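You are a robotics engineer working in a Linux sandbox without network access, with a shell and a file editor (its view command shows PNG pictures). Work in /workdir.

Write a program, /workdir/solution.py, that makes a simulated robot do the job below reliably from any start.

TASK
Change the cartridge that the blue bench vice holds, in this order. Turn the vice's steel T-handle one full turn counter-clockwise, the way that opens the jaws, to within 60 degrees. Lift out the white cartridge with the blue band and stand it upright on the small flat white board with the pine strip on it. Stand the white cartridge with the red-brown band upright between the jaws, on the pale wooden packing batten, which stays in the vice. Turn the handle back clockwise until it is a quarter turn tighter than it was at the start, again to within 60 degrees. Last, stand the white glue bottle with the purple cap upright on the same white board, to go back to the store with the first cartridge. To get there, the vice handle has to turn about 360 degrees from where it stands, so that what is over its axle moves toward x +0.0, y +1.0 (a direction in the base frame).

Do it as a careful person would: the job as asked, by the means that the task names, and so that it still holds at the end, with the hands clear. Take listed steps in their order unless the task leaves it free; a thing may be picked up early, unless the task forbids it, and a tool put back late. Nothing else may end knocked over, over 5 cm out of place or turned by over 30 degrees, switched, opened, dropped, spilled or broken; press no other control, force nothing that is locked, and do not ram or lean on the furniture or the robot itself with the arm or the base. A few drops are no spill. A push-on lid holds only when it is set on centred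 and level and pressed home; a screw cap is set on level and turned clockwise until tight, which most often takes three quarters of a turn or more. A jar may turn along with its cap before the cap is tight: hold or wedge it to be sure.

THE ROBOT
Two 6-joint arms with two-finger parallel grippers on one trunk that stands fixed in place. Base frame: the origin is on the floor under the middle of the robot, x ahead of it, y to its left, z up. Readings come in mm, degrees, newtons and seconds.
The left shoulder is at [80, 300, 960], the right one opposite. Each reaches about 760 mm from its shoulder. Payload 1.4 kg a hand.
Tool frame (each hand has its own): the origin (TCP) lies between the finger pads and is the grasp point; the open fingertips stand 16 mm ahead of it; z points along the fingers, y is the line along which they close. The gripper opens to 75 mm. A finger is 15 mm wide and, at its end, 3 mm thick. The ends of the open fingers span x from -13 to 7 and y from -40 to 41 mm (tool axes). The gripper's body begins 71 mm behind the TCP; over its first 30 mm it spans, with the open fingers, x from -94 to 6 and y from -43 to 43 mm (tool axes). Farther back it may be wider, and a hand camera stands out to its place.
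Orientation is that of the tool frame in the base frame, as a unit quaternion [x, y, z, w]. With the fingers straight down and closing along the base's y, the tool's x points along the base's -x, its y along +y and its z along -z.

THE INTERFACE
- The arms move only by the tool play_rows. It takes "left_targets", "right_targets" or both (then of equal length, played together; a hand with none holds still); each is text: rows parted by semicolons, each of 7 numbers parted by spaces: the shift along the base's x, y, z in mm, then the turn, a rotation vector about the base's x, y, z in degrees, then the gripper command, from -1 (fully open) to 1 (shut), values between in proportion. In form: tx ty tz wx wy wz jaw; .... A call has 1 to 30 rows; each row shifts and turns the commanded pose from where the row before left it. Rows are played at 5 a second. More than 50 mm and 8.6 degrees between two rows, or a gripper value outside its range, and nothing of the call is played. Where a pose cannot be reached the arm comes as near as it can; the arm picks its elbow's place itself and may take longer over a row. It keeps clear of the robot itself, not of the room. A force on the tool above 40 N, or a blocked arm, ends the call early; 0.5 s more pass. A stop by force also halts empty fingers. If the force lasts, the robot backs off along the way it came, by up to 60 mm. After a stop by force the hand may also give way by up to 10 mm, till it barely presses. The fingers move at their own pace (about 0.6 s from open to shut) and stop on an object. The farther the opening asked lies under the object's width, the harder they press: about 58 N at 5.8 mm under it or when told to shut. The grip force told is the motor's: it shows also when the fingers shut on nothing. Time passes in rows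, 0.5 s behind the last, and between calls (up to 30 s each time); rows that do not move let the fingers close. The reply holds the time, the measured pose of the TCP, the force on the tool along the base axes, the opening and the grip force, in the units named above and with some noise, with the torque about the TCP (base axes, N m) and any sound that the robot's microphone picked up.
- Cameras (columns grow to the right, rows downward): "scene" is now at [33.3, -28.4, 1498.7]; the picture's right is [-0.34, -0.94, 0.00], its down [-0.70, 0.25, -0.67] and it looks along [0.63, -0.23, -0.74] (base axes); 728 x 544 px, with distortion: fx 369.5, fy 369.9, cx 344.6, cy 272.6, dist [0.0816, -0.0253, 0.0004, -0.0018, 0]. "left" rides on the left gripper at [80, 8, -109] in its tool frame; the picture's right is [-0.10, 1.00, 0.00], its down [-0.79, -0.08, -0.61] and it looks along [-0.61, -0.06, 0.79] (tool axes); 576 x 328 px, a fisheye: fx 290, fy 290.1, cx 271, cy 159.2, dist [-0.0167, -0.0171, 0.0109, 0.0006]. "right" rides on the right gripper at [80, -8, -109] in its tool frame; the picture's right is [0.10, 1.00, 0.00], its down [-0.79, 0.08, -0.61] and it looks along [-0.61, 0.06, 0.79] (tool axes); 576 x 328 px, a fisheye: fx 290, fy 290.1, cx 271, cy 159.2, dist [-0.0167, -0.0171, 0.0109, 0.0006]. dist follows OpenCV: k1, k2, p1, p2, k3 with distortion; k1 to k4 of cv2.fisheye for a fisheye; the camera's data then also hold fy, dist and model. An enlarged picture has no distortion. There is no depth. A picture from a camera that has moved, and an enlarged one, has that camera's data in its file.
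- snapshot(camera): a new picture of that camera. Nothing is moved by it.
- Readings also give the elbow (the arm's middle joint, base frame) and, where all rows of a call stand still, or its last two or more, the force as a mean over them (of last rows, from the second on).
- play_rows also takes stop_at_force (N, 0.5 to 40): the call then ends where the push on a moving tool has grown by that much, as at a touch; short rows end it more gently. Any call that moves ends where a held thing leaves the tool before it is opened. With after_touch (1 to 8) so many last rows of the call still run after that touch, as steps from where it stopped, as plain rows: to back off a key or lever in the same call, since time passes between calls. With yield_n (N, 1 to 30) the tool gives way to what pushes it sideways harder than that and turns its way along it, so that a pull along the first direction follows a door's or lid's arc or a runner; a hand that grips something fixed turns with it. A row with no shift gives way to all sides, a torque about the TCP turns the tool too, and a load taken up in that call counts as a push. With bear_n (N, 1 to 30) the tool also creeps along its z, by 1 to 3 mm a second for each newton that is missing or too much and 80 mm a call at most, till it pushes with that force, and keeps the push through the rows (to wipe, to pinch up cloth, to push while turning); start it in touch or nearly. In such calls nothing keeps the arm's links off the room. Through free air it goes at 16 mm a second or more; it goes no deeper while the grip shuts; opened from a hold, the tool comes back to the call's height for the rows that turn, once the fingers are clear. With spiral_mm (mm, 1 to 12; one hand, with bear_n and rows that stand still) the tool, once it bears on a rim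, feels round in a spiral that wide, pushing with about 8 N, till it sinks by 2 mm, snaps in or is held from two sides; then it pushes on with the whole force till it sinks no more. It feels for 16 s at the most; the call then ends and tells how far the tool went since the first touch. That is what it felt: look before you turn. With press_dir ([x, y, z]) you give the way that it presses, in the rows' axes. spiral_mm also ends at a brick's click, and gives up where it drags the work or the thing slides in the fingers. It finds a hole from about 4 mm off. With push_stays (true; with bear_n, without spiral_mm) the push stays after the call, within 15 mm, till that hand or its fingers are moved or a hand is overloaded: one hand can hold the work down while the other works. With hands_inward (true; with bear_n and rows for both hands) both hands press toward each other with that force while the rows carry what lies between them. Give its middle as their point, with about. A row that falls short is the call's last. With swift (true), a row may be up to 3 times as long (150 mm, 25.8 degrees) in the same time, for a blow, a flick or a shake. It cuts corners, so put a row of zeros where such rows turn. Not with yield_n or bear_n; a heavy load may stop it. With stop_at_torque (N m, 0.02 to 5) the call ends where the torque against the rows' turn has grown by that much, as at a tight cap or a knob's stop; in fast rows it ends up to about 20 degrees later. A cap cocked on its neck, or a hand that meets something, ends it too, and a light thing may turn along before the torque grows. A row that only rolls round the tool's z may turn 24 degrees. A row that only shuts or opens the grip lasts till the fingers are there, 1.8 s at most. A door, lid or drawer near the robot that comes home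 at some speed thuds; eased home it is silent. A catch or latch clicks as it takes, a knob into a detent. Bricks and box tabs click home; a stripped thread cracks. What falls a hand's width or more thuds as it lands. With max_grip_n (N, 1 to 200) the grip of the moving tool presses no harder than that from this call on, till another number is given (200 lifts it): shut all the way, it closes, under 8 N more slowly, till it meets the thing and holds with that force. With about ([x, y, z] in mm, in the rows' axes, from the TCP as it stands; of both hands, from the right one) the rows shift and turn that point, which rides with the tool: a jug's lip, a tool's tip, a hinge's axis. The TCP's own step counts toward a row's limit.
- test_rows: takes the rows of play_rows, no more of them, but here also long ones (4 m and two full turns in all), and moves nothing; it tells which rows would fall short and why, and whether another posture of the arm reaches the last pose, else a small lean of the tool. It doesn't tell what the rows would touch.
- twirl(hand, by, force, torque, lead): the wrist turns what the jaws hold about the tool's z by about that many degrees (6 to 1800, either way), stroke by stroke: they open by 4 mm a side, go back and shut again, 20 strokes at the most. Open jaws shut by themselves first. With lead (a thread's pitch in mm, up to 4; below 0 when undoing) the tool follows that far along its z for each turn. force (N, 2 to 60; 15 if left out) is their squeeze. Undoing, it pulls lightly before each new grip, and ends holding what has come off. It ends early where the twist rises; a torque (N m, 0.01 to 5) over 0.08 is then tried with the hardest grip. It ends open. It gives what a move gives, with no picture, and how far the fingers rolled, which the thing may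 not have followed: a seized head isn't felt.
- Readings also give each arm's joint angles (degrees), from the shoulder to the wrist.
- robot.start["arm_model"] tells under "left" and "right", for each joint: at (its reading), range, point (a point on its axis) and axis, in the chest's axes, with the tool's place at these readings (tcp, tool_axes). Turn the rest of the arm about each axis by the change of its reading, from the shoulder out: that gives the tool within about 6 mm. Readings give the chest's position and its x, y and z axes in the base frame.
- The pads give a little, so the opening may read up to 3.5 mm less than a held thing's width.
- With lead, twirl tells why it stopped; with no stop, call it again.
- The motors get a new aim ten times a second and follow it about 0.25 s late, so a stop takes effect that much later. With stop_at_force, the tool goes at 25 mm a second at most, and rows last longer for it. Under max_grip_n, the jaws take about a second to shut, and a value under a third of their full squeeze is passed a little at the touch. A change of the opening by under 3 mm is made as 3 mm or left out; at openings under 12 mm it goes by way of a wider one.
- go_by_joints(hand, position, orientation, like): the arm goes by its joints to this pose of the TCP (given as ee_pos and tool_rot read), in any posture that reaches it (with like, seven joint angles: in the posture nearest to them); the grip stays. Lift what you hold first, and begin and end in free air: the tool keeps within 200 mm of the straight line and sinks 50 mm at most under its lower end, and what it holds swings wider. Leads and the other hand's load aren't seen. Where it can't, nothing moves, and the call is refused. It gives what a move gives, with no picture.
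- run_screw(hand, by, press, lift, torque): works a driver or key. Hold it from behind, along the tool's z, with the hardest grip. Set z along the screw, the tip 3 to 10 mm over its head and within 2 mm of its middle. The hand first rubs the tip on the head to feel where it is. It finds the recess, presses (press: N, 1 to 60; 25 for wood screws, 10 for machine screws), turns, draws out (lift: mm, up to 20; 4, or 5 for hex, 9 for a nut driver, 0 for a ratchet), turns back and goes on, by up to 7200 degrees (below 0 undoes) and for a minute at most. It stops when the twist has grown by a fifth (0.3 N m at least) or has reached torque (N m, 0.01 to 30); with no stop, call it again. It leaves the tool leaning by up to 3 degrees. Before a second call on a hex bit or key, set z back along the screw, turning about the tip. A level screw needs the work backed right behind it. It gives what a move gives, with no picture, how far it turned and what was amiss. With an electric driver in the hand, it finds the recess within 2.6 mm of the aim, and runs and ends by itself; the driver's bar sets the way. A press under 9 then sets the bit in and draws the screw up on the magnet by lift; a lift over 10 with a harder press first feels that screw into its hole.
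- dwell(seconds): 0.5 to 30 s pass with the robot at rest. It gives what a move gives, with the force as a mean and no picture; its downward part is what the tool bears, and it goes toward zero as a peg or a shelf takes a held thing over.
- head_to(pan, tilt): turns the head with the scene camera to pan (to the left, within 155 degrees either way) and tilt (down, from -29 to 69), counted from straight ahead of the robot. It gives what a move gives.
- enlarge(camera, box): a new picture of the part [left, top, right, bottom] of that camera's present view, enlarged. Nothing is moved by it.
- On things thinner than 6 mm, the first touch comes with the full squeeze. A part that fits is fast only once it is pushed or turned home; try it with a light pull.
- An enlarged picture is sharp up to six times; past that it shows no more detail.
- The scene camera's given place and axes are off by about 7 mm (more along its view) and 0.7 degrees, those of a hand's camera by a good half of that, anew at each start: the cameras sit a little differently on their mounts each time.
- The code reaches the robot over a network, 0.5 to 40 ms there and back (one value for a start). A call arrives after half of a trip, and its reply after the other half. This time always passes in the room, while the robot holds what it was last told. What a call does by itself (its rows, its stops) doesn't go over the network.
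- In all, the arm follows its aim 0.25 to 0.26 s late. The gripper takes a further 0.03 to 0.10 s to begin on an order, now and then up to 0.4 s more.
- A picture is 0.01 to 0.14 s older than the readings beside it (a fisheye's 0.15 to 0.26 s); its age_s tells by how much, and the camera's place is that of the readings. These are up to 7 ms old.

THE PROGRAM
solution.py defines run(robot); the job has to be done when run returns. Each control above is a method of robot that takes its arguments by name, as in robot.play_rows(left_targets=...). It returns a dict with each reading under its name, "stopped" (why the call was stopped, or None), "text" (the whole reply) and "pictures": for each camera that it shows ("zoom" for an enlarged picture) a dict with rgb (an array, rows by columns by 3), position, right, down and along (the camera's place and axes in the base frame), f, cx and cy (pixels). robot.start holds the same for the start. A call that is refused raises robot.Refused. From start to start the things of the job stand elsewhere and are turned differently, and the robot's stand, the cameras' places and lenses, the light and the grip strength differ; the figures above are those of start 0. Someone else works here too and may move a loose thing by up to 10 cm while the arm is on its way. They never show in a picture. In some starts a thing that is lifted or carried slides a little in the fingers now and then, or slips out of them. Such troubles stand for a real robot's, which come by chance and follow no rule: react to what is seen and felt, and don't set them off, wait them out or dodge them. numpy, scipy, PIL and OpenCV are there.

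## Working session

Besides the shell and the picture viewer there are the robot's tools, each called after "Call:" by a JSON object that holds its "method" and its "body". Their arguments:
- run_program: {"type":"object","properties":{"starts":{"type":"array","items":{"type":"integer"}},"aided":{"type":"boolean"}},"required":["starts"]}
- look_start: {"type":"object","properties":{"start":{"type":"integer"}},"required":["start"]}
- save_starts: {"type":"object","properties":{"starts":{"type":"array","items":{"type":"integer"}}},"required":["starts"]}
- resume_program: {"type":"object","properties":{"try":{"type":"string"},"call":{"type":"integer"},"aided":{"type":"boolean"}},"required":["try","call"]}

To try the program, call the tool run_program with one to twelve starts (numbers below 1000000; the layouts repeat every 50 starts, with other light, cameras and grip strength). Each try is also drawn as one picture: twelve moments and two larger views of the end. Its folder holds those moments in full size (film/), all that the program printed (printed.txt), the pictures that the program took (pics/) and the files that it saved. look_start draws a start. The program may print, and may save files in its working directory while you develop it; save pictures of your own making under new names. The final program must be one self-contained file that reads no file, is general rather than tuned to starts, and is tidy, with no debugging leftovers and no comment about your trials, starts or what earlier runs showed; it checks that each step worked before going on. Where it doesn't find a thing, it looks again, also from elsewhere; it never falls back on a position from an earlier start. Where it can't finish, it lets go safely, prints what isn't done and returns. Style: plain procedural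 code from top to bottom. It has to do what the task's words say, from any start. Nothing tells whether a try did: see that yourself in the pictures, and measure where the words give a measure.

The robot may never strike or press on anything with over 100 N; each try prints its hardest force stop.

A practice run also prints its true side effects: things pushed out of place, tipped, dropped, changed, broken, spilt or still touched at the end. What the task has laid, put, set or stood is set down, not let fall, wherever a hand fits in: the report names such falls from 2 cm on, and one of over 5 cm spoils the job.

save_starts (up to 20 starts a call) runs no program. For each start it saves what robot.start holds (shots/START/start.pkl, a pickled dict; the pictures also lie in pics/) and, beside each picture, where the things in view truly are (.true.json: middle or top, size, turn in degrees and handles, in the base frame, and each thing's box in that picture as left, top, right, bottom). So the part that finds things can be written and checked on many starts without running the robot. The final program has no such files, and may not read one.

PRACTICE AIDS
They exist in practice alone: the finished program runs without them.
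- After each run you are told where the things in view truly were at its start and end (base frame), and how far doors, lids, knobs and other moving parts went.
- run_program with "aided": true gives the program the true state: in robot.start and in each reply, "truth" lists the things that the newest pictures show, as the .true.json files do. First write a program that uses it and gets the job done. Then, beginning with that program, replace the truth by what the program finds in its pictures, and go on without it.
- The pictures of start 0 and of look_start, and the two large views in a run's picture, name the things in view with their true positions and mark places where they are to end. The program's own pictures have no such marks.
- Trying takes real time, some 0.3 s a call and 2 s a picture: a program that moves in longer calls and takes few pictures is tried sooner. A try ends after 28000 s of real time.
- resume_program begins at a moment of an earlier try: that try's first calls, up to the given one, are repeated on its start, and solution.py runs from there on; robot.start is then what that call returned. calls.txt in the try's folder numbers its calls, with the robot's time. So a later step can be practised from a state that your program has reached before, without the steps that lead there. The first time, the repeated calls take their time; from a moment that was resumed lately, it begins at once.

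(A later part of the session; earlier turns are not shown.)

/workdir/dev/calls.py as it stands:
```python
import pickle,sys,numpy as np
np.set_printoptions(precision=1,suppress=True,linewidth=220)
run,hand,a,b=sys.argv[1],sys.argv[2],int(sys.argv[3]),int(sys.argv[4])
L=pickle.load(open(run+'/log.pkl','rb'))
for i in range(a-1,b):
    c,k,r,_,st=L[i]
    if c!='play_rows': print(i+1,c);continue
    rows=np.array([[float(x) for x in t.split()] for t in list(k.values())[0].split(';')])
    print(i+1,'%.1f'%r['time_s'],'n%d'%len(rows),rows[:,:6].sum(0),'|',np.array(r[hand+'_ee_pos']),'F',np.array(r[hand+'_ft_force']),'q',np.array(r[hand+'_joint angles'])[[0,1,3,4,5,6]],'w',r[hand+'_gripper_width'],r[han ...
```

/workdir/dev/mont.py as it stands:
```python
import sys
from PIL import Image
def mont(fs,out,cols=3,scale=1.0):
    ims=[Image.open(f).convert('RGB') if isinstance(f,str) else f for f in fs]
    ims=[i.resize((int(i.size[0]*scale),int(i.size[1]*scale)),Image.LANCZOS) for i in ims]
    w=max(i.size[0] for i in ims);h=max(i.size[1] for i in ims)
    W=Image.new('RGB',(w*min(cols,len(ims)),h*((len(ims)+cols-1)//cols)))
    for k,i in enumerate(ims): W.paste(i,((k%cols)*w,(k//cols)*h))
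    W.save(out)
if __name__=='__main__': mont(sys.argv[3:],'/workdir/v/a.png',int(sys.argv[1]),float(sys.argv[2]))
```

```bash
cd /workdir && cat parts/64_look.py parts/60_fit.py
```

```text
# ---------------------------------------------------------------- looking
# Places are kept as the scene camera sees them. A hand's camera tells how its own readings differ from that:
# an error is the shift (mm) and the turn (degrees) by which things seem displaced to the hand.

HEAD = np.array([30.0, 0.0, 1495.0])
GOOD_FIT, FAIR_FIT = 0.42, 0.34
CLOSE_BLURS, HAND_BLURS = (8.0, 4.0, 2.0, 1.2), (6.0, 3.0, 1.5, 1.0)
# The band or cap that marks each thing: its colour in a picture and its height over the foot.
MARKS = {"blue": ((26, 52, 76), 175.0), "red": ((86, 35, 17), 175.0), "bottle": ((60, 37, 69), 145.0)}


def picture_in(reply, camera, shift):
    picture = dict(reply["pictures"][camera])
    picture["axes"] = np.array([picture["right"], picture["down"], picture["along"]]).T
    picture["position"] = picture["position"] + shift
    picture["dist"] = np.array(picture.get("dist", np.zeros(5)))
    return picture


def face(job, point):
    ray = point - HEAD
    act(job, "head_to", pan=float(heading(ray)), tilt=float(min(np.degrees(np.arctan2(-ray[2], np.hypot(*ray[:2]))), 68)))


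def overviews(job):
    """Wide pictures of the work place: first straight at it, then from farther round to either side."""
    for pan in (0.0, 35.0, -35.0):
        face(job, turn(2, pan) @ job["middle"])
        yield picture_in(act(job, "snapshot", camera="scene"), "scene", job["mount"]["scene"])


def views_by_hand(job):
    """Pictures of the work place from each hand in turn, held high; their places are set right by the board, if that is known."""
    for hand in SIDE:
        lookout = np.array([heading(job["middle"] - arm_base(hand)), -20.0, 80.0, 85.0, 0.0, 0.0])
        job["jaw"][hand] = FULL_OPENING
        travel(job, hand, lookout, [WORK_SPACE])
        picture, tcp = hand_picture(job, hand), pose(job, hand)[0]
        seen = "board" in job and see_by_hand(job, hand, "board", lambda _: placed(board_model(), *job["board"]), np.zeros(6), 1.0)
        if seen:
            back = spin(-seen[0][3:])
            picture.update(position=back @ (picture["position"] - tcp) + tcp - seen[0][:3], axes=back @ picture["axes"])
        travel(job, hand, PARKED[hand], [WORK_SPACE])
        yield picture


def hand_picture(job, hand):
    return picture_in(act(job, "snapshot", camera=hand), hand, pose(job, hand)[1] @ job["mount"][hand])


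def close_up(job, point, half_width):
    face(job, point)
    lens = job["robot"].start["pictures"]["scene"]
    half = min(half_width / np.linalg.norm(point - HEAD) * lens["f"], 300) * np.array([1, 0.75])
    box = [int(x) for side in (-1, 1) for x in (lens["cx"], lens["cy"]) + side * half]
    return picture_in(act(job, "enlarge", camera="scene", box=box), "zoom", job["mount"]["scene"])


def known_things(job, without):
    solids = [(slab(*STAND), BLACK)]
    if "vice" in job:
        solids += placed([(slab((45, -350, 800), (700, 700, 825)), PINE)], *job["vice"])
        solids += [] if without == "vice" else placed(vice_model(job["handle"]), *job["vice"])
    if "board" in job and without != "board":
        solids += placed(board_model(), *job["board"])
    for name, foot in job["foot"].items():
        solids += [] if name == without else placed(thing_model(name), foot, turn(2, job["bottle yaw"]))
    return solids


def own_hand(job, hand):
    return placed(hiding(finger_model(opening(job, hand))) + palm_model(-62), *pose(job, hand))


def scenery(job, without):
    """What the scene camera sees around a thing."""
    return known_things(job, without) + [solid for hand in SIDE for solid in arm_model(hand, joints(job, hand))]


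def best_fit(picture, build, seeds, spread, around, blurs):
    return max((fit(picture, build, seed, spread, around, blurs) for seed in seeds), key=lambda result: result[1])


def frame_at(p):
    return np.array([p[0], p[1], 0.0]), turn(2, p[2])


def has_colour(rgb, colour, strength):
    """Which pixels have a colour's hue, with at least a share of its strength."""
    wanted = tones(colour)[1:]
    along, across = np.moveaxis(tones(rgb)[..., 1:] @ unit(np.array([wanted, wanted[::-1] * [1, -1]])).T, -1, 0)
    return (along > strength * np.linalg.norm(wanted)) & (np.abs(across) < 0.21)


def shows_mark(picture, name, model, around):
    """Whether the picture has a thing's band or cap where the fitted model shows it."""
    corners = model[1][0]
    points = np.vstack([corners.mean(0) + share * (corners - corners.mean(0)) for share in (0.3, 0.5, 0.7)])
    columns, rows = np.round(project(picture, points)).astype(int).T
    seen = (first_hit(picture["position"], points, model + around) == 1) & (columns >= 0) & (rows >= 0)
    seen &= (rows < picture["rgb"].shape[0]) & (columns < picture["rgb"].shape[1])
    return seen.sum() > 5 and has_colour(picture["rgb"][rows[seen], columns[seen]], MARKS[name][0], 0.45).mean() > 0.4


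def likely_feet(job, picture, name):
    """Places within reach where patches of a thing's colour would have it stand, the largest patch first."""
    colour, height = MARKS[name]
    patches = cv2.morphologyEx(np.uint8(has_colour(cv2.GaussianBlur(picture["rgb"], (3, 3), 0.6), colour, 0.7)),
                               cv2.MORPH_CLOSE, np.ones((3, 3)))
    _, _, stats, centres = cv2.connectedComponentsWithStats(patches)
    feet = []
    for area, centre in sorted(zip(stats[1:, cv2.CC_STAT_AREA], centres[1:]), key=lambda patch: -patch[0])[:30]:
        batten, board, bench = (on_level(picture, centre, level + height) - height * UP
                                for level in (BATTEN_TOP, BOARD_TOP, BENCH_TOP))
        if "vice" not in job or lies_within(job["vice"], batten, (30, 130)):
            foot = batten
        else:
            foot = board if "board" in job and lies_within(job["board"], board, (100, 150)) else bench
        if area >= 8 and foot[0] > 100 and np.hypot(*foot[:2]) < 1000 and all(np.linalg.norm(foot - f) > 30 for f in feet):
            feet.append(foot)
    return feet[:5]


def stands_at(job, name, foot, picture=None):
    """Looks for a thing near a place, in the given picture or a new close one, and notes where it stands if it is there."""
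    picture, around = picture or close_up(job, foot + 110 * UP, 190), scenery(job, name)

    def build(p):
        return placed(thing_model(name), foot + [p[0], p[1], 0], turn(2, p[2]))

    seeds = [(0, 0, yaw) for yaw in ((0, 45, 90, 135) if name == "bottle" else (0,))]
    p, quality = best_fit(picture, build, seeds, (10, 10, 15), around, CLOSE_BLURS)
    note('stands', name, foot, p, quality, shows_mark(picture, name, build(p), around)) #DEBUG
    if quality < FAIR_FIT or not shows_mark(picture, name, build(p), around):
        return False
    job["foot"][name] = foot + [p[0], p[1], 0]
    if name == "bottle":
        job["bottle yaw"] = p[2]
    return True


def see_thing(job, name):
    """Finds a standing thing: first where it was last, then anywhere, then with the hands' cameras; tells whether it did."""
    last = job["foot"].pop(name, None)
    if last is not None and stands_at(job, name, last):
        return True
    if any(stands_at(job, name, foot) for picture in overviews(job) for foot in likely_feet(job, picture, name)):
        return True
    return any(stands_at(job, name, foot) or "board" in job and stands_at(job, name, foot, picture)
               for picture in views_by_hand(job) for foot in likely_feet(job, picture, name))


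def find_vice(job):
    """Finds the vice round the cartridge that it holds, and the scene camera's true height by it."""
    if not see_thing(job, "blue"):
        raise Trouble("the vice with the blue-band cartridge isn't in sight")
    foot = job["foot"]["blue"]
    picture, around = close_up(job, foot - 70 * unit(foot * [1, 1, 0]), 280), hiding(scenery(job, "vice"))

    def build(p):
        return placed(vice_model(0.0)[:-4], p[:3], turn(2, p[3]))

    seeds = [(foot[0], foot[1], 0, heading(foot) + yaw) for yaw in range(-80, 81, 20)]
    p = best_fit(picture, build, seeds, (16, 16, 7, 8), around, CLOSE_BLURS[:3])[0]
    p, quality = fit(picture, build, p, (6, 6, 7, 2), around, CLOSE_BLURS)
    note('vice', p, quality) #DEBUG
    if quality < GOOD_FIT:
        raise Trouble("the vice can't be made out")
    job["mount"]["scene"] = job["mount"]["scene"] - p[2] * UP
    job["vice"], job["handle"] = frame_at(p[[0, 1, 3]]), 0.0
    job["middle"] = job["vice"][0] + job["vice"][1] @ [100, 200, 900]
    see_handle(job)
    job["handle at first"] = job["handle"]


def see_handle(job):
    """Reads the handle's angle; of its two like ends, the one nearer to the reckoned angle counts."""
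    (origin, rot), near = job["vice"], job["handle"]
    picture, around = close_up(job, origin + rot @ [-110, 0, 790], 200), scenery(job, "vice")
    body = placed(vice_model(near)[:-4], origin, rot)
    shift = fit(picture, lambda p: placed(body, p), (0, 0, 0), (3, 3, 3), around, CLOSE_BLURS[1:])[0]
    seeds = [(*shift, near + angle) for angle in range(-90, 90, 15)]
    p, quality = best_fit(picture, lambda p: placed(vice_model(p[3])[-4:], origin + p[:3], rot), seeds, (1.5, 1.5, 1.5, 6),
                          around + placed(body, shift), (2.5, 1.2))
    note('handle', near, p, quality) #DEBUG
    if quality > FAIR_FIT:
        job["handle"] += wrap(p[3] - near, 180)


def board_lies_at(job, guess):
    picture = close_up(job, np.array([guess[0], guess[1], BOARD_TOP]), 260)
    p, quality = fit(picture, lambda p: placed(board_model(), *frame_at(p)), guess, (10, 10, 3), scenery(job, "board"), CLOSE_BLURS)
    note('board', guess, p, quality) #DEBUG
    if quality >= GOOD_FIT:
        facing = heading(job["vice"][1][:, 0])
        job["board"] = frame_at((p[0], p[1], facing + wrap(p[2] - facing, 180)))
    return quality >= GOOD_FIT


def see_board(job):
    """Finds the board, first where it was last, then anywhere on the bench near the vice; tells whether it did."""
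    if "board" in job and board_lies_at(job, (*job["board"][0][:2], heading(job["board"][1][:, 0]))):
        return True
    origin, rot = job["vice"]
    for picture in overviews(job):
        for yaws in ((0,), (-35, 35, 90)):
            seeds = [(*(origin + rot @ [190, along, 0])[:2], heading(rot[:, 0]) + yaw)
                     for along in range(-80, 400, 100) for yaw in yaws]
            guess = best_fit(picture, lambda p: placed(board_model(), *frame_at(p)), seeds, (40, 40, 10),
                             scenery(job, "board"), (4.0, 2.0, 1.0))[0]
            if board_lies_at(job, guess):
                return True
    return False


def board_has_moved(job):
    """Looks at the board past the arm; tells whether it now lies elsewhere."""
    before = job["board"]
    see_board(job)
    moved = np.abs(before[0] - job["board"][0] + 100 * (before[1] - job["board"][1]).T).max() > 10
    if not moved:
        job["board"] = before
    return moved


def thing_has_moved(job, name):
    """Looks at a standing thing past the arm; tells whether it is seen at another place nearby."""
    before, yaw = job["foot"][name], job["bottle yaw"]
    moved = stands_at(job, name, before) and np.linalg.norm(job["foot"][name] - before) > 10
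    if not moved:
        job["foot"][name], job["bottle yaw"] = before, yaw
    return moved


def survey(job):
    if not see_board(job):
        raise Trouble("the white board isn't in sight")
    for name in LOOSE:
        see_thing(job, name)


def see_mount(job, hand):
    """How far the hand's camera sits from its given place, in the tool frame, by where it shows the fingers."""
    picture, (tcp, rot) = picture_in(job["reading"], hand, np.zeros(3)), pose(job, hand)
    fingers = finger_model(opening(job, hand))
    p, quality = fit(picture, lambda p: placed(fingers, tcp + rot @ p, rot), (0, 0, 0), (3, 3, 3),
                     placed(palm_model(-47), tcp, rot), (4.0, 2.0, 1.0))
    return -p if quality > FAIR_FIT else np.zeros(3)


def see_by_hand(job, hand, name, build, error, doubt):
    """Fits the model build(angle) for a small angle along with the hand's error, as far from the given one as doubt allows.

    Returns the error and the angle, or None where the picture doesn't show the thing."""
    picture, tcp = hand_picture(job, hand), pose(job, hand)[0]

    def displaced(model, p):
        return placed(placed(model, p[:3] - tcp), tcp, spin(p[3:6]))

    def whole(p):
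        return displaced(build(p[6]), p)

    around = own_hand(job, hand) + displaced(known_things(job, name), error)
    p, quality = fit(picture, whole, (*error, 0), (*doubt * np.repeat([11, 3], 3), 5), around, HAND_BLURS)
    note('hand', hand, name, p, quality, name in MARKS and shows_mark(picture, name, whole(p), around)) #DEBUG
    if quality < FAIR_FIT or name in MARKS and not shows_mark(picture, name, whole(p), around):
        return None
    return p[:6], p[6]


def see_slide(job, hand, name, hold, pitch):
    """The hold of a cartridge, set right by how far the hand's camera shows it slid in the fingers."""
    picture, (tcp, rot) = hand_picture(job, hand), pose(job, hand)
    upright, grip = rot @ aim(0.0, pitch).T, CARTRIDGE["grip"]
    hanging = placed(thing_model(name), -grip * UP)

    def build(p):
        return placed(placed(hanging, p[:3], spin([p[3], p[4], 0])), tcp + rot @ CARTRIDGE["pinch"], upright)

    seeds = [(ahead, 0, up, 0, 0) for ahead, up in ((0, 0), (-14, -7), (14, -7), (0, -22))]
    p, quality = best_fit(picture, build, seeds, (6, 1.5, 7, 1.5, 2), own_hand(job, hand), HAND_BLURS)
    note('slide', name, p, quality) #DEBUG
    if quality < GOOD_FIT:
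        return hold
    return CARTRIDGE["pinch"] + hold[1].T @ (p[:3] * [1, 0, 1] - grip * UP), hold[1]


def see_held(job, hand, name, foot, yaw):
    """Notes how far a hand's readings put a held thing's foot from where the scene camera shows it.

    Returns the line of sight, along which that stays in doubt, as a step of 1 mm up; None if the thing isn't seen."""
    offset, across = job["offset"][hand], opening(job, hand) > 58
    picture = close_up(job, foot - offset + 40 * UP, 200)
    around = known_things(job, name) + placed(arm_model(hand, joints(job, hand)) + own_hand(job, hand), -offset)
    model = placed(thing_model(name), np.zeros(3), turn(2, yaw + 90 * across))
    p, quality = fit(picture, lambda p: placed(model, foot - p[:3], spin([p[3], p[4], 0])),
                     (*offset, 0, 0), (8, 8, 6, 2, 2), around, CLOSE_BLURS)
    note('held', hand, name, offset, p, quality) #DEBUG
    if quality < GOOD_FIT:
        return None
    job["offset"][hand], sight = p[:3], picture["position"] - foot
    return sight / sight[2]

# ---------------------------------------------------------------- fitting outlines to pictures
# A model is a list of convex solids, each (corners, colour). Its outline is moved till it lies on edges of the
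# picture that have the expected change of colour. A solid whose colour is None only hides what lies behind it.

WHITE, STEEL, BLACK, PINE, GREY = (200, 200, 200), (130, 128, 125), (30, 30, 32), (190, 150, 95), (130, 125, 118)
VICE_BLUE, BAND_BLUE, BAND_RED, PURPLE = (60, 74, 100), (30, 105, 165), (160, 62, 32), (95, 50, 140)


def project(picture, points):
    (x, y, z), k = np.moveaxis((points - picture["position"]) @ picture["axes"], -1, 0), picture["dist"]
    if picture.get("model") == "fisheye":
        off_axis = np.sqrt(x * x + y * y + 1e-9)
        angle = np.arctan2(off_axis, z)
        t2 = angle * angle
        scale = angle * (1 + t2 * (k[0] + t2 * (k[1] + t2 * (k[2] + t2 * k[3])))) / off_axis
        a, b = x * scale, y * scale
    else:
        a, b = x / np.maximum(z, 1), y / np.maximum(z, 1)
        r2 = np.minimum(a * a + b * b, 2.5)
        scale = 1 + r2 * (k[0] + r2 * (k[1] + r2 * k[4])) + 2 * k[2] * b + 2 * k[3] * a
        a, b = a * scale + k[3] * r2, b * scale + k[2] * r2
    return np.stack([picture["f"] * a + picture["cx"], picture.get("fy", picture["f"]) * b + picture["cy"]], -1)


def on_level(picture, pixel, height):
    """The point at a height that a picture shows at a pixel."""
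    lens = np.array([[picture["f"], 0, picture["cx"]], [0, picture.get("fy", picture["f"]), picture["cy"]], [0, 0, 1.0]])
    undistort = cv2.fisheye.undistortPoints if picture.get("model") == "fisheye" else cv2.undistortPoints
    ray = picture["axes"] @ np.append(undistort(np.array([[pixel]], float), lens, picture["dist"]), 1)
    return picture["position"] + ray * (height - picture["position"][2]) / min(ray[2], -0.01)


def tones(rgb):
    """Brightness, blue against red and green against both, on scales that a colour cast only shifts."""
    r, g, b = np.moveaxis(np.log(np.asarray(rgb, np.float32) + 14), -1, 0)
    return np.stack([0.2 * (r + g + b), b - r, 1.5 * g - 0.75 * (r + b)], -1)


def slab(low, high, bevel=0.0):
    signs = np.indices((2, 2, 2)).reshape(3, -1).T * 2 - 1
    middle, half = np.add(high, low) / 2, np.subtract(high, low) / 2
    return np.vstack([middle + signs * (half - cut) for cut in (bevel * (1 - np.eye(3)) if bevel else [0.0])])


def lathe(*profile):
    """Corners of a round solid about the z axis from pairs of height and radius."""
    around = turn(2, np.arange(0.0, 360.0, 22.5))[:, :, 0]
    return np.vstack([radius * around + height * UP for height, radius in profile])


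def hiding(model):
    return [(corners, None) for corners, _ in model]


def placed(model, origin, rot=np.eye(3)):
    return [(origin + corners @ rot.T, colour) for corners, colour in model]


def first_hit(eye, points, solids):
    """Number of the solid that the ray from the eye through each point meets first, or -1."""
    rays, depths = unit(points - eye), np.full((len(solids) + 1, len(points)), 1e5)
    for number, (corners, _) in enumerate(solids):
        look = unit(corners.mean(0) - eye)
        near = rays @ look > (unit(corners - eye) @ look).min()
        if near.any():
            planes = ConvexHull(corners).equations
            slope = planes[:, :3] @ rays[near].T + 1e-9
            depth = -(planes[:, :3] @ eye + planes[:, 3])[:, None] / slope
            enters, leaves = np.where(slope < 0, depth, 0).max(0), np.where(slope > 0, depth, np.inf).min(0)
            depths[number + 1, near] = np.where(enters < leaves, enters, 1e5)
    return depths.argmin(0) - 1


def outline(picture, model, scenery, count):
    """Points on the model's visible outline, as weights of its corners, with their normals in the picture and
    the change of tones to be expected there (zero where any change will do)."""
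    eye, corners = picture["position"], np.vstack([solid[0] for solid in model])
    pieces, first = [], 0
    for number, (own, colour) in enumerate(model):
        look = unit(own.mean(0) - eye)
        across = unit(np.cross(look, [0.3, 0.5, 0.8]))
        flat = (own - eye) @ np.array([across, np.cross(look, across)]).T / np.maximum((own - eye) @ look, 5)[:, None]
        rim = first + cv2.convexHull(np.float32(1000 * flat), returnPoints=False).ravel()
        pieces += [(a, b, number) for a, b in zip(rim, np.roll(rim, -1)) if colour]
        first += len(own)
    a, b, owner = np.array(pieces).T
    ends = np.cumsum(np.linalg.norm(np.cross(unit(corners[a] - eye), unit(corners[b] - eye)), axis=1))
    at = np.interp((np.arange(4 * count) + 0.5) / (4 * count) * ends[-1], np.append(0, ends), np.arange(len(ends) + 1))
    a, b, owner, share = a[at.astype(int)], b[at.astype(int)], owner[at.astype(int)], (at % 1)[:, None]
    points = (1 - share) * corners[a] + share * corners[b]
    outward = unit(np.cross(corners[b] - corners[a], points - eye))
    pixels, solids = project(picture, points), model + scenery
    inside, outside = first_hit(eye, points - 0.7 * outward, solids), first_hit(eye, points + 1.5 * outward, solids)
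    colours = [colour for _, colour in solids] + [GREY]
    known, shades = np.array([colour is not None for colour in colours]), tones([colour or GREY for colour in colours])
    expected = shades[inside] - shades[outside]
    seen = (inside == owner) & known[outside] & (expected.any(1) | (outside >= len(model)))
    seen &= np.all((pixels > 3) & (pixels < np.array(picture["rgb"].shape[1::-1]) - 4), 1)
    keep = np.flatnonzero(seen)[np.linspace(0, seen.sum() - 1, min(seen.sum(), count)).astype(int)]
    index = np.arange(len(corners))
    weights = (1 - share[keep]) * (index == a[keep, None]) + share[keep] * (index == b[keep, None])
    normals = unit(project(picture, points + outward) - pixels)
    expected = unit(expected) * (np.linalg.norm(expected, axis=1, keepdims=True) > 0.2)
    return weights, normals[keep], expected[keep]


def edge_match(image, blur, pixels, normals, expected):
    """How well the image of tones fits the outline at pixels (point, place, 2), from about -1 to 1."""
    nx, ny = np.float32(normals.T[..., None])
    signed = strength = texture = 0
    for tone, wanted in zip(cv2.split(cv2.GaussianBlur(image, (0, 0), blur)), np.float32(expected.T[..., None])):
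        gx, gy = (cv2.remap(cv2.Sobel(tone, cv2.CV_32F, *order, scale=blur / 8), np.float32(pixels), None, cv2.INTER_LINEAR)
                  for order in ((1, 0), (0, 1)))
        across = gx * nx + gy * ny
        signed, strength, texture = signed - across * wanted, strength + across ** 2, texture + (gy * nx - gx * ny) ** 2
    unsigned = np.sqrt(strength) * np.float32(np.where(expected.any(1), 0.25, 1))[:, None]
    match = np.maximum(signed, unsigned) - 0.7 * np.sqrt(texture)
    return match / (np.abs(match) + 0.035)


def fit(picture, build, start, spread, scenery=(), blurs=(5.0, 2.5, 1.2)):
    """The parameters near start for which the model build(parameters) matches best, and how well (0 to 1).

    The scenery is solids that stay where they are."""
    rng, image = np.random.default_rng(3), tones(picture["rgb"])
    start, spread = np.array(start, float), np.array(spread, float)
    herd, best, quality = rng.normal(size=(4000, len(start))), np.zeros(len(start)), 0.0
    for blur in blurs:
        weights, normals, expected = outline(picture, build(start + best * spread), list(scenery), int(300 / blur ** 0.5))
        if len(weights) < 20:
            return start, 0.0
        pixels = np.array([project(picture, weights @ np.vstack([solid[0] for solid in build(start + step * spread)]))
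                           for step in best + np.vstack([0 * best, 0.05 * np.eye(len(best))])])
        cell, centre = 0.5 * blur, best
        motion = np.float32((pixels[1:] - pixels[0]) / 0.05 / cell).reshape(len(best), -1)
        reach = int(np.clip(np.percentile(np.abs((herd[:300] - centre) @ motion), 98) + 4, 8, 30))
        window = cell * (np.indices((2 * reach + 1,) * 2).reshape(2, -1).T - reach)
        table = edge_match(image, blur, pixels[0][:, None] + window, normals, expected)
        for _ in range(7):
            cells = np.clip(np.float32(herd - centre) @ motion + reach + 0.5, 0, 2 * reach).astype(np.int32)
            match = table.take(cells[:, ::2] * (2 * reach + 1) + cells[:, 1::2] + len(window) * np.arange(len(table))).mean(1)
            order = np.argsort(0.003 * np.sum(herd ** 2, 1) - match)
            elite, quality = herd[order[:60]], match[order[0]]
            best, (one, two, three) = elite[0], elite[rng.integers(len(elite), size=(3, 1200))]
            herd = np.vstack([elite, one + rng.uniform(0.1, 0.8, (len(one), 1)) * (two - three)
                              + rng.normal(size=one.shape) * 0.2 * (elite.std(0) + 0.03 * blur)])
    return start + best * spread, float(quality)
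```

```bash
cd /workdir && cat dev/t6.py dev/truthjob.py dev/sum.sh dev/dbg.py dev/build.sh; ls runs | tail -30; sh dev/sum.sh runs/014_start15
```

```text
from lib import *
import time
exec(open('dev/truthjob.py').read())
for s in eval(sys.argv[1]):
    T={}
    for c in ['scene','right','left']:
        for t in json.load(open(f'shots/{s}/pics/000_{c}.true.json'))['things']: T[t['name']]=t
    job={};fill_from_truth(job,T);t0=time.time();out=f'{s:2d}'
    for name in ('blue','red','bottle'):
        try: o=choose_option(job,name)
        except Trouble as e: out+=str(e);break
        h=o['hand'];feet=goal_feet(job,name,o['spot'])
        legs=carry_route(h,name,planned_hold(name,o['pitch']),np.r_[lift_feet(job['foot'][name])[-1],o['take'][0]],np.r_[feet[-1],o['put'][0]],obstacles(job,h,(name,)))
        out+=f" | {name} {o['merit']:3.0f} {h[0]} p{o['pitch']:2.0f} y{o['take'][0]:4.0f},{o['put'][0]:4.0f} s{o['spot']:4.0f} n{len(legs) if legs else None}"
        job['foot'][name]=feet[0]
    print(out,'%.1f'%(time.time()-t0),flush=True)
NAMES={'blue':'silicone cartridge','red':'adhesive cartridge','bottle':'glue bottle'}
def fill_from_truth(job,T):
    u=np.array(T['vice handle']['axis']);B=turn(2,heading(u));O=np.array(T['vice handle']['pivot'])+153*B[:,0];O[2]=0
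    job['vice']=(O,B);job['board']=(np.array([*T['cleated board']['centre'][:2],0.]),B);job['handle']=0.
    job['foot']={n:np.array([*T[m]['centre'][:2],T[m]['foot_top_z'][0]]) for n,m in NAMES.items()}
    job['bottle yaw']=T['glue bottle']['yaw']
for d in "$@"; do echo "== $d $(cat $d/printed.txt)"; cut -c1-170 $d/notes.txt | grep -E "again|gripped|held|slide|stands off|lifted|SOUND|STOP|False$|^[0-9]+ (blue|red|bottle)" | grep -v "hand .* vice" | sed "s/np.float64//g; s/'//g; s/\(\.[0-9]\)[0-9]\{4,\}/\1/g; s/  */ /g"; done

import pickle,time
LOG=[];NOTES=[]
np.set_printoptions(precision=1,suppress=True,linewidth=200)
def fmt(x):
    if isinstance(x,(float,np.floating)): return '%.2f'%x
    if isinstance(x,tuple) and len(x) and all(isinstance(y,(int,float,np.floating)) for y in x): return str(np.array(x,float))
    return str(x)
def note(*a):
    NOTES.append((len(LOG),a))
    with open('notes.txt','a') as f: f.write('%d '%len(LOG)+' '.join(fmt(x) for x in a)+'\n')
_act=act
def act(job,control,**k):
    r=_act(job,control,**k)
    state={a:(dict(b) if isinstance(b,dict) else b) for a,b in job.items() if a not in('robot','reading')}
    LOG.append((control,k,{a:b for a,b in r.items() if a!='pictures'},None,state))
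    if r.get('stopped'): note('STOP',r['stopped'])
    if r.get('sound') or 'thud' in r.get('text',''): note('SOUND',[l for l in r['text'].split('\n') if 'sound' in l.lower() or 'thud' in l])
    return r
_run=run
def run(robot):
    t0=time.process_time()
    try: _run(robot)
    finally:
        note('cpu',time.process_time()-t0);pickle.dump(LOG,open('log.pkl','wb'));pickle.dump(NOTES,open('notes.pkl','wb'))
#!/bin/sh
cd /workdir; cat parts/[1-8]*.py $1 dev/dbg.py > solution.py; python3 -c "import ast;ast.parse(open('solution.py').read())"
009_start20
009_start23
009_start26
009_start28
009_start6
009_start7
009_start9
010_start0
010_start13
010_start14
011_start14
012_start1
012_start14
012_start63
012_start64
012_start7
013_start2
013_start3
013_start4
013_start5
013_start6
013_start7
014_start10
014_start11
014_start12
014_start15
014_start16
014_start2
014_start8
014_start9
== runs/014_start15 Stopped, as no hand can take the glue bottle to its place. Not done: standing the glue bottle on the board, making sure that all still stands in its place.
85 blue {merit: (40.5), hand: right, pitch: 0.0, yaw: (40.2), slope: 25, spot: 105.0}
98 gripped 44.60 [ 12.7 45.9 84.4 -41.9 27.4 2.4] 40.26 44.24
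100 lifted [2.2 0.6 6. ]
103 slide blue [-3.5 -0.4 0.1 -0.1 1.4] 0.48
105 held right blue [-6. 14.1 4.8] [-6.5 11. 5.2 -1. 1.4] 0.54
113 stands off [-0.4 0.5 1.8]
133 red {merit: (44.6), hand: right, pitch: 8.0, yaw: (53.1), slope: 8, spot: 1}
145 gripped 45.20 [ 54.3 48.4 61.9 -14.1 -0.9 3. ] 53.10 45.08
147 lifted [-0.9 0.4 2.7]
150 slide red [-3.4 -0.5 -0.7 -0.4 0.2] 0.48
152 held right red [-12.4 7.8 10.5] [-6. 7.6 8.9 -0.2 1.2] 0.61
161 stands off [-1.2 -0.6 -3.9]
```

```bash
cd /workdir && tail -25 runs/014_start15/notes.txt | cut -c1-200; ls runs/014_start15; cat dev/t22.py | head -30; cat dev/lib.py | head -40; sh dev/sum.sh runs/014_start2
```

```text
197    crank 31 22.40 f 9.00 r 81.10 u 0.90 0.00
198    crank -2 -7.90 f 7.70 r 82.30 u 1.00 0.00
199    crank -32 -34.00 f 7.10 r 82.10 u 1.10 -0.00
200    crank -58 -57.60 f 7.30 r 81.60 u 1.60 -0.00
201    crank -82 -81.60 f 7.20 r 81.10 u 2.40 0.00
204 stroke right -24 98.35 -91.65 98.35
207 hand right vice [-4.4 11.6  0.8  1.6  0.7 -0.2  5.3] 0.61 False
211   pinched 18.50 [ 18.2  48.9  88.3  32.6 -20.   62.4]
212    crank 92 99.70 f 10.10 r 82.40 u 1.30 -0.00
213    crank 88 90.80 f 11.20 r 81.90 u 1.60 -0.00
214    crank 67 68.30 f 11.50 r 79.70 u 0.60 -0.00
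215    crank 44 51.40 f 12.90 r 79.00 u -0.00 -0.00
216    crank 27 46.10 f 16.30 r 78.10 u -0.60 -0.00
217    crank 22 41.90 f 19.90 r 77.20 u -0.70 -0.00
218    crank 18 32.10 f 22.40 r 77.30 u -0.70 -0.00
219    crank 8 -1.00 f 20.80 r 81.60 u -0.50 -0.00
220    crank -25 -39.00 f 16.90 r 84.10 u -0.30 0.00
221    crank -63 -74.60 f 12.90 r 83.00 u 0.90 0.00
222    crank -92 -91.60 f 12.90 r 81.20 u 2.50 0.00
228 handle -91.65 [ -0.7  -2.1  -1.4 -84.5] 0.57
230 board [776.1  46.1  44.2] [775.8  45.7  44.1] 0.66
232 stands blue [660.7  82.  877. ] [-0.2  0.  -1.9] 0.65 True
234 stands red [ 684.6 -111.2  823. ] [3.3 2.  6.4] 0.63 True
236 stands bottle [605.4 239.1 860. ] [-0.   0.1 44.3] 0.55 True
238 cpu 41.38
calls.txt
film
film.png
log.pkl
notes.pkl
notes.txt
pics
printed.txt
solution.py
from lib import *
exec(open('dev/truthjob.py').read())
def truth(s):
    T={}
    for c in ['scene','right','left']:
        for t in json.load(open(f'shots/{s}/pics/000_{c}.true.json'))['things']: T[t['name']]=t
    return T
if __name__=='__main__':
  job={};fill_from_truth(job,truth(14));job['vice']=(job['vice'][0]+[4,20,3],job['vice'][1]);hand='right'
  angles=np.arange(-200,50,10.);print('    ',angles.astype(int))
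  for facing in (-90,90):
    for lean in range(-90,91,10):
        rot=aim(facing,90.+lean);R=stroke_room(job,hand,rot,angles)
        if np.diag(R).max()>0: print(facing,'%4d'%lean,' '.join('%4d'%x if x>-9 else '   .' for x in np.diag(R)))
  for a in (-150,-90,0,15):
    rot=aim(-90,90.);q=crank_joints(hand,job['vice'],np.array(a*1.),rot);t=unit(knob_at(job['vice'],a+1.)-knob_at(job['vice'],a-1.))
    l=joint_lead(hand,q,KNOB_PINCH,12*t);print(a,q,l,link_frames(hand,q+l)[3][0]-link_frames(hand,q)[3][0])
import sys,json,pickle,glob,os
from PIL import Image
sys.path.insert(0,'/workdir/dev')
from mont import mont
for f in sorted(glob.glob('/workdir/parts/[1-8]*.py')): exec(compile(open(f).read(),f,'exec'))
np.set_printoptions(precision=1,suppress=True,linewidth=180)
def load(f):
    p=json.load(open(f.replace('.png','.json')))
    for k in ('position','right','down','along','dist'):
        if k in p: p[k]=np.array(p[k])
    p['axes']=np.array([p['right'],p['down'],p['along']]).T
    if p.get('dist') is None or not len(p['dist']): p['dist']=np.zeros(5)
    p['rgb']=np.array(Image.open(f).convert('RGB'));return p
def up(rgb,s): return cv2.resize(rgb,None,fx=s,fy=s,interpolation=cv2.INTER_CUBIC)
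def jac(hand,q):
    T,R=link_frames(hand,q)[3];J=np.zeros((6,6))
    for i in range(6):
        d=np.zeros(6);d[i]=0.01;T2,R2=link_frames(hand,q+d)[3]
        J[:3,i]=(T2-T)/np.radians(.01)/1000;J[3:,i]=spin_between(R,R2)/.01
    return J

def overlay(pic,model,scenery=(),s=2,n=500):
    im=up(pic['rgb'],s);w,nr,ex=outline(pic,model,list(scenery),n)
    px=(project(pic,w@np.vstack([m[0] for m in model]))+.5)*s-.5
    for p,e in zip(px,ex): cv2.circle(im,tuple(np.round(p*8).astype(int)),7,(255,255,0) if e.any() else (0,255,255),-1,cv2.LINE_AA,3)
    return im
def text(im,t):
    cv2.putText(im,t,(4,18),0,.55,(0,0,0),3);cv2.putText(im,t,(4,18),0,.55,(255,255,255),1);return Image.fromarray(im)
def note(*a): print(*a)
== runs/014_start2 
86 blue {merit: (15.8), hand: left, pitch: 0.0, yaw: (-32.1), slope: 0, spot: 0.0}
97 gripped 46.00 [-32.8 63.2 50.2 -23.1 0.7 2. ] -32.13 80.02
100 lifted [-0.1 -0.3 1.8]
103 slide blue [-1.2 0.1 -1.5 -0.5 0.5] 0.60
105 held left blue [-6.7 -1.7 -0.2] [-0.3 1.6 -4.1 -0.5 1.4] 0.60
112 stands off [ 0.6 -0.5 1.1]
132 red {merit: (46.0), hand: right, pitch: 8.0, yaw: (59.9), slope: 8, spot: 1}
142 gripped 45.20 [ 61.7 45.1 67.1 -17.4 -1.9 0.8] 59.97 79.78
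144 lifted [-0.1 1.6 3.2]
147 slide red [-3.2 -0.5 -0.6 -0.1 -0.6] 0.48
149 held right red [-18.9 -0.9 20.5] [-18.2 -0.7 19.9 0. 0.1] 0.58
163 stands off [-2.1 -0.3 -4.7]
237 bottle {merit: (38.7), hand: left, pitch: 34.0, yaw: (58.7), slope: 34, spot: 105.0}
240 stands bottle [549.6 289.1 860. ] [0. 0. 0.] 0.00 False
247 again 42.80 42.40
247 gripped 42.40 [-14.8 35.5 77.3 47.5 54.3 -61.3] 58.72 75.46
248 lifted [-2.5 1.7 -5.9]
253 held left bottle [-6. 0.4 5.2] [ 7.6 -7.1 15.9 2.5 1.3] 0.32
261 stands off [17.2 -7.1 19.1]
266 lifted [-2.2 -0.4 0.9]
269 lifted [ 0.1 0.4 -1.2]
274 held left bottle [-6. 0.4 5.2] [ 20.4 -20.5 13. 0.4 0.6] 0.29
283 stands off [16.3 -5.9 18.2]
288 lifted [-1.3 0.9 -5. ]
290 lifted [-1.2 -0.3 -0.8]
295 held left bottle [-6. 0.4 5.2] [ 19.9 -21.2 14.3 -2.7 -2. ] 0.32
304 stands off [13.7 -3.6 19.1]
309 lifted [-0.9 1.5 -0.6]
311 lifted [-1. -0.5 -0.7]
316 held left bottle [-6. 0.4 5.2] [ 17. -21.2 16.4 -2.6 -1.5] 0.31
326 stands off [16.9 -4.9 18.6]
331 lifted [-1.4 1.2 -4.9]
333 lifted [-0.1 0. -1.8]
338 held left bottle [-6. 0.4 5.2] [ 16.5 -13.8 10.4 -1.1 -0.1] 0.19
347 stands off [19.1 -4.2 18.1]
352 lifted [-5.9 1.2 -4.7]
354 lifted [-0.1 0.2 -0.1]
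359 held left bottle [-6. 0.4 5.2] [ 10.9 -14.9 15.2 -0.7 -0.7] 0.27
368 stands off [19.1 -4.4 18. ]
373 lifted [-4. 1.7 -2. ]
387 bottle {merit: (43.7), hand: left, pitch: 34.0, yaw: (-21.3), slope: 34, spot: 105.0}
398 gripped 39.50 [ 5.7 12.3 116.5 -0.2 -20. 18.7] -21.37 156.25
399 lifted [ 3.5 0.1 -5.3]
404 held left bottle [-4.5 -7.4 -1. ] [-3.6 -8.3 0.7 0.1 2.6] 0.60
410 stands off [-1.3 0.9 -1.1]
```

View /workdir/shots/15/pics/000_scene.png

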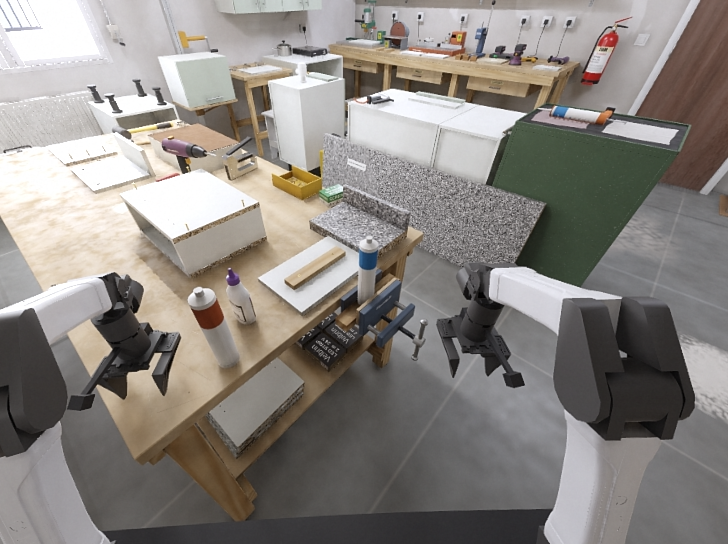

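```bash
cd /workdir && ls runs/014_start2/pics | grep png | sed -n '40,100p' | tr '\n' ' '; sed -n '/^237 /,/^275 /p' runs/014_start2/notes.txt | cut -c1-200; cat dev/runs2.py dev/mont.py
```

```text
175_right.png 177_zoom.png 200_zoom.png 202_zoom.png 204_zoom.png 206_zoom.png 210_right.png 223_right.png 243_right.png 265_zoom.png 267_zoom.png 269_zoom.png 271_zoom.png 274_zoom.png 277_zoom.png 278_left.png 280_left.png 289_left.png 291_zoom.png 293_zoom.png 311_left.png 313_zoom.png 315_zoom.png 333_left.png 335_zoom.png 337_zoom.png 355_left.png 357_zoom.png 359_zoom.png 379_left.png 381_zoom.png 383_zoom.png 401_left.png 403_zoom.png 405_zoom.png 426_zoom.png 428_zoom.png 430_zoom.png 432_zoom.png 436_zoom.png 437_left.png 440_left.png 448_left.png 450_zoom.png 452_zoom.png 461_zoom.png 463_zoom.png 465_zoom.png 467_zoom.png 237 stands bottle [550.  289.1 860. ] [-0.4 -0.  75.5] 0.53 True
237 bottle {'merit': np.float64(38.73633457760232), 'hand': 'left', 'pitch': 34.0, 'yaw': np.float64(58.719962941028776), 'slope': 34, 'spot': 105.0}
240 stands bottle [549.6 289.1 860. ] [0. 0. 0.] 0.00 False
241 hand left bottle [-5.1 -1.2  4.6  1.   3.2  0.5  1.2] 0.46 True
243 hand left bottle [-6.   0.4  5.2  1.7  3.4  0.3  1.1] 0.41 True
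247   again 42.80 42.40
247   gripped 42.40 [-14.8  35.5  77.3  47.5  54.3 -61.3] 58.72 75.46
248    lifted [-2.5  1.7 -5.9]
248  carry bottle [606.  188.1 877. ] -34.17 33 2
250    off [ 0.2  0.1 -3.1]
251 hover bottle left (array([59.6, -5.5, 40.3]), array([[-0.6, -0. ,  0.8],
       [ 0.1,  1. ,  0. ],
       [-0.8,  0.1, -0.6]])) [600.2 188.6 924.1]
253 held left bottle [-6.   0.4  5.2] [ 7.6 -7.1 15.9  2.5  1.3] 0.32
255 board [727.9 159.9  44. ] [727.4 159.3  44.4] 0.56
256    off [-0.6  1.  -0.2]
259    off [13.6 -3.8 17.9]
260    lower 18.25 1.50 1.32
261    lower 17.65 1.30 -0.66
261    stands off [17.2 -7.1 19.1]
266    lifted [-2.2 -0.4  0.9]
268    off [-0.5  0.5 -1.1]
269    lifted [ 0.1  0.4 -1.2]
269  carry bottle [606.  188.1 877. ] -34.17 33 1
271    off [-1.  -0.2  0.3]
272 hover bottle left (array([59.6, -5.5, 40.3]), array([[-0.6, -0. ,  0.8],
       [ 0.1,  1. ,  0. ],
       [-0.8,  0.1, -0.6]])) [599.1 188.3 927.5]
274 held left bottle [-6.   0.4  5.2] [ 20.4 -20.5  13.    0.4   0.6] 0.29
276 board [727.9 159.9  44. ] [727.4 159.6  44.5] 0.56
277    off [1.3 0.3 1.6]
281    off [11.8 -2.4 16.2]
282    lower 17.95 0.90 1.32
283    lower 17.35 1.10 -0.66
283    stands off [16.3 -5.9 18.2]
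288    lifted [-1.3  0.9 -5. ]
289    off [-0.2 -0.5  1.4]
290    lifted [-1.2 -0.3 -0.8]
290  carry bottle [606.  188.1 877. ] -34.17 33 1
292    off [-0.  -0.2  1.1]
293 hover bottle left (array([59.6, -5.5, 40.3]), array([[-0.6, -0. ,  0.8],
       [ 0.1,  1. ,  0. ],
       [-0.8,  0.1, -0.6]])) [600.  188.3 928.3]
295 held left bottle [-6.   0.4  5.2] [ 19.9 -21.2  14.3  -2.7  -2. ] 0.32
297 board [727.9 159.9  44. ] [727.4 159.3  44.4] 0.57
299    off [ 1.  -0.7  1.8]
302    off [11.9 -2.3 16.7]
303    lower 17.00 0.70 1.32
304    lower 17.08 0.90 -0.66
304    stands off [13.7 -3.6 19.1]
309    lifted [-0.9  1.5 -0.6]
310    off [ 0.9 -1.1  0.2]
311    lifted [-1.  -0.5 -0.7]
311  carry bottle [606.  188.1 877. ] -34.17 33 1
313    off [-1.  -0.2 -0.4]
314 hover bottle left (array([59.6, -5.5, 40.3]), array([[-0.6, -0. ,  0.8],
       [ 0.1,  1. ,  0. ],
       [-0.8,  0.1, -0.6]])) [599.1 188.3 926.8]
316 held left bottle [-6.   0.4  5.2] [ 17.  -21.2  16.4  -2.6  -1.5] 0.31
318 board [727.9 159.9  44. ] [727.5 159.5  44.5] 0.57
320    off [-0.3  0.3  0.6]
324    off [11.9 -3.1 16.4]
325    lower 17.90 0.90 1.32
326    lower 17.11 0.90 -0.66
326    stands off [16.9 -4.9 18.6]
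331    lifted [-1.4  1.2 -4.9]
332    off [-0.2 -0.2 -2. ]
333    lifted [-0.1  0.  -1.8]
333  carry bottle [549.6 289.1 860. ] -31.25 33 2
335    off [ 1.6 -0.5  3.7]
336 hover bottle left (array([59.6, -5.5, 40.3]), array([[-0.6, -0. ,  0.8],
       [ 0.1,  1. ,  0. ],
       [-0.8,  0.1, -0.6]])) [545.2 289.  903.9]
338 held left bottle [-6.   0.4  5.2] [ 16.5 -13.8  10.4  -1.1  -0.1] 0.19
340 board [727.9 159.9  44. ] [727.9 159.7  44.2] 0.66
341    off [-0.9  0.9 -0.6]
345    off [14.5 -1.4 15.4]
346    lower 14.48 0.50 1.32
347    lower 14.60 0.80 -0.66
347    stands off [19.1 -4.2 18.1]
352    lifted [-5.9  1.2 -4.7]
353    off [1.8 0.5 0.7]
354    lifted [-0.1  0.2 -0.1]
354  carry bottle [549.6 289.1 860. ] -31.25 33 1
356    off [ 0.5 -0.9 -0.3]
357 hover bottle left (array([59.6, -5.5, 40.3]), array([[-0.6, -0. ,  0.8],
       [ 0.1,  1. ,  0. ],
       [-0.8,  0.1, -0.6]])) [544.1 288.6 899.9]
359 held left bottle [-6.   0.4  5.2] [ 10.9 -14.9  15.2  -0.7  -0.7] 0.27
361 board [727.9 159.9  44. ] [728.  159.1  44.2] 0.67
362    off [-1.  -0.7 -1.1]
366    off [13.7 -1.6 15.3]
367    lower 14.32 0.70 1.32
368    lower 14.82 0.60 -0.66
368    stands off [19.1 -4.4 18. ]
373    lifted [-4.   1.7 -2. ]
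374    off [-0.8  0.3 -2.2]
375    lower 13.37 11.20 1.32
376    lower 13.32 0.90 -0.66
381 board [727.9 159.9  44. ] [727.7 159.6  44.1] 0.67
383 stands blue [694.8 117.1 877. ] [-0.2 -0.3 -6. ] 0.55 True
385 stands red [687.1 -94.5 823. ] [ 0.   0.5 -7.2] 0.57 True
387 stands bottle [539.6 288.4 860. ] [ -9.2  20.9 156.3] 0.47 True
387 bottle {'merit': np.float64(43.72568985672691), 'hand': 'left', 'pitch': 34.0, 'yaw': np.float64(-21.374235679416238), 'slope': 34, 'spot': 105.0}
391 stands bottle [530.4 309.2 860. ] [ -0.   -0.2 -18.7] 0.43 True
392 hand left bottle [-3.2 -8.4 -2.6  2.7  0.5 -0.6 -1. ] 0.50 True
395 hand left bottle [-4.5 -7.4 -1.   3.2  1.  -0.5  1.8] 0.40 True
398   gripped 39.50 [  5.7  12.3 116.5  -0.2 -20.   18.7] -21.37 156.25
399    lifted [ 3.5  0.1 -5.3]
399  carry bottle [605.8 187.6 877. ] -34.98 36 1
401    off [-0.  -1.4  0.3]
402 hover bottle left (array([57.8, -3.7, 44.2]), array([[-0.6, -0. ,  0.8],
       [ 0. ,  1. ,  0. ],
       [-0.8,  0. , -0.6]])) [601.3 178.7 921.3]
404 held left bottle [-4.5 -7.4 -1. ] [-3.6 -8.3  0.7  0.1  2.6] 0.60
406 board [727.7 159.6  44.1] [727.6 159.2  44.6] 0.55
407    off [-0.2 -0.3 -0.7]
408    off [ 1.2 -0.3  0.1]
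409    lower 15.54 4.30 1.32
410    lower 15.62 0.90 -0.66
410    stands off [-1.3  0.9 -1.1]
415 board [727.7 159.6  44.1] [727.9 159.7  44.1] 0.64
417 stands blue [694.5 116.8 877. ] [-0.6  0.3  4.9] 0.55 True
419 stands red [687.2 -94.  823. ] [-0.5 -0.3 -6. ] 0.57 True
421 stands bottle [604.5 188.5 877. ] [  1.   -0.3 143.3] 0.57 True
421 cpu 59.50
from lib import *
exec(open('/workdir/dev/truthjob.py').read())
def pics_of(run):
    """call number -> (picture, reading, job state before)"""
    L=pickle.load(open(run+'/log.pkl','rb'));fs=sorted(f for f in glob.glob(run+'/pics/*.png') if not os.path.basename(f).startswith('000'))
    fs.sort(key=lambda f:int(os.path.basename(f).split('_')[0]))
    out={};k=0;rd=None
    for i,(c,a,r,_,st) in enumerate(L):
        if 'left_ee_pos' in r: rd=r
        if c in('snapshot','enlarge'):
            out[i+1]=(fs[k],dict(st,reading=rd));k+=1
    assert k==len(fs)
    return out
def notes_of(run,kind): return [(n,a) for n,a in pickle.load(open(run+'/notes.pkl','rb')) if a[0].strip()==kind]
def cam_pic(f,job):
    pic=load(f);c=os.path.basename(f).split('_')[1][:-4]
    pic['position']=pic['position']+(pose(job,c)[1]@job['mount'][c] if c in SIDE else job['mount']['scene'])
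    return pic
import sys
from PIL import Image
def mont(fs,out,cols=3,scale=1.0):
    ims=[Image.open(f).convert('RGB') if isinstance(f,str) else f for f in fs]
    ims=[i.resize((int(i.size[0]*scale),int(i.size[1]*scale)),Image.LANCZOS) for i in ims]
    w=max(i.size[0] for i in ims);h=max(i.size[1] for i in ims)
    W=Image.new('RGB',(w*min(cols,len(ims)),h*((len(ims)+cols-1)//cols)))
    for k,i in enumerate(ims): W.paste(i,((k%cols)*w,(k//cols)*h))
    W.save(out)
if __name__=='__main__': mont(sys.argv[3:],'/workdir/v/a.png',int(sys.argv[1]),float(sys.argv[2]))
```

```bash
cd /workdir && p=runs/014_start2/pics; python3 dev/mont.py 3 0.9 $p/277_zoom.png $p/280_left.png $p/289_left.png $p/291_zoom.png $p/313_zoom.png $p/448_left.png; python3 dev/calls.py runs/014_start2 left 243 262
```

```text
243 snapshot
244 403.3 n5 [ 25.5  45.4 -33.3   0.7   0.5   0.2] | [543.7 287.7 937.6] F [ 1.3 -2.   2.9] q [ 14.8  35.5  77.2  47.7 144.   61.3] w 74.9 0.1  []
245 404.6 n3 [0. 0. 0. 0. 0. 0.] | [543.6 288.5 937.2] F [ 0.4 -0.8  2.4] q [ 14.8  35.5  77.3  47.6 144.2  61.3] w 42.8 53.6  []
246 405.9 n3 [0. 0. 0. 0. 0. 0.] | [543.7 288.4 937.2] F [-0.9 -1.5  1.4] q [ 14.8  35.5  77.3  47.6 144.2  61.3] w 54.7 0.0  []
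247 407.2 n3 [0. 0. 0. 0. 0. 0.] | [543.7 288.6 937.3] F [ 1.2 -1.7  2.5] q [ 14.8  35.5  77.3  47.5 144.3  61.3] w 42.4 53.5  []
248 410.0 n8 [ 4.   3.8 51.8  1.2 -3.   0.7] | [541.3 290.1 966.5] F [-2.5  1.5 -0.9] q [ 14.7  34.8  71.8  54.5 144.5  61.3] w 39.9 52.5  []
249 416.1 n28 [  62.4 -105.9   39.     5.8   -3.   -93.7] | [ 600.8  187.2 1007.1] F [0.8 0.4 0.3] q [  7.5  24.3  85.4  14.6  70.8 -19.4] w 39.9 53.0  []
250 417.8 n6 [-1.   1.8 -8.6 -0.6  2.  -0.1] | [599.6 189.  996.3] F [ 1.  -0.4  0.1] q [  7.1  25.3  85.4  15.2  70.  -19.2] w 39.9 52.2  []
251 snapshot
252 head_to
253 enlarge
254 head_to
255 enlarge
256 422.0 n5 [ 0.  -0.1  3.4 -0.2  0.   0.2] | [599.4 190.  999.2] F [ 4.4 -0.9  0.5] q [  7.   25.4  84.5  16.3  69.9 -19. ] w 39.9 51.9  []
257 424.3 n9 [  1.7  -1.1 -40.9  -0.1  -0.3   0. ] | [606.3 187.9 977.3] F [ 0.6 -1.2  1.6] q [  7.1  26.1  90.5   6.6  69.9 -18.8] w 39.9 52.1  []
258 426.0 n6 [ -4.8   0.8 -16.3   0.3   1.9   0.1] | [608.2 186.5 976.6] F [0.2 0.5 4.8] q [  7.1  26.1  91.5   4.4  69.5 -18.5] w 39.7 51.6  []
259 427.8 n6 [ -6.2   1.9 -16.1   0.6   2.7   0.2] | [608.4 186.8 976. ] F [ 0.4 -0.9  7.7] q [  7.   26.2  91.8   3.9  69.4 -18.4] w 39.7 51.8  []
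260 429.9 n8 [ -6.5   1.5 -18.6   0.5   3.4   0.3] | [609.4 186.1 974.5] F [-2.6  0.4  7.7] q [  7.   26.4  91.8   3.6  69.2 -18.4] w 39.7 51.4  []
261 432.0 n8 [ -7.3   1.7 -18.1   0.5   3.4   0.3] | [612.2 184.3 973.2] F [-4.5  0.6  9.2] q [  7.   27.2  90.9   3.6  68.7 -18.1] w 39.7 50.9  []
262 434.5 n10 [ 0.4  1.6 60.9  0.7 -2.7  0.3] | [596.4 191.8 976.2] F [ 1.2 -0.1 -0.7] q [  7.   26.2  87.5  14.1  70.5 -19.3] w 39.7 51.3  []
```

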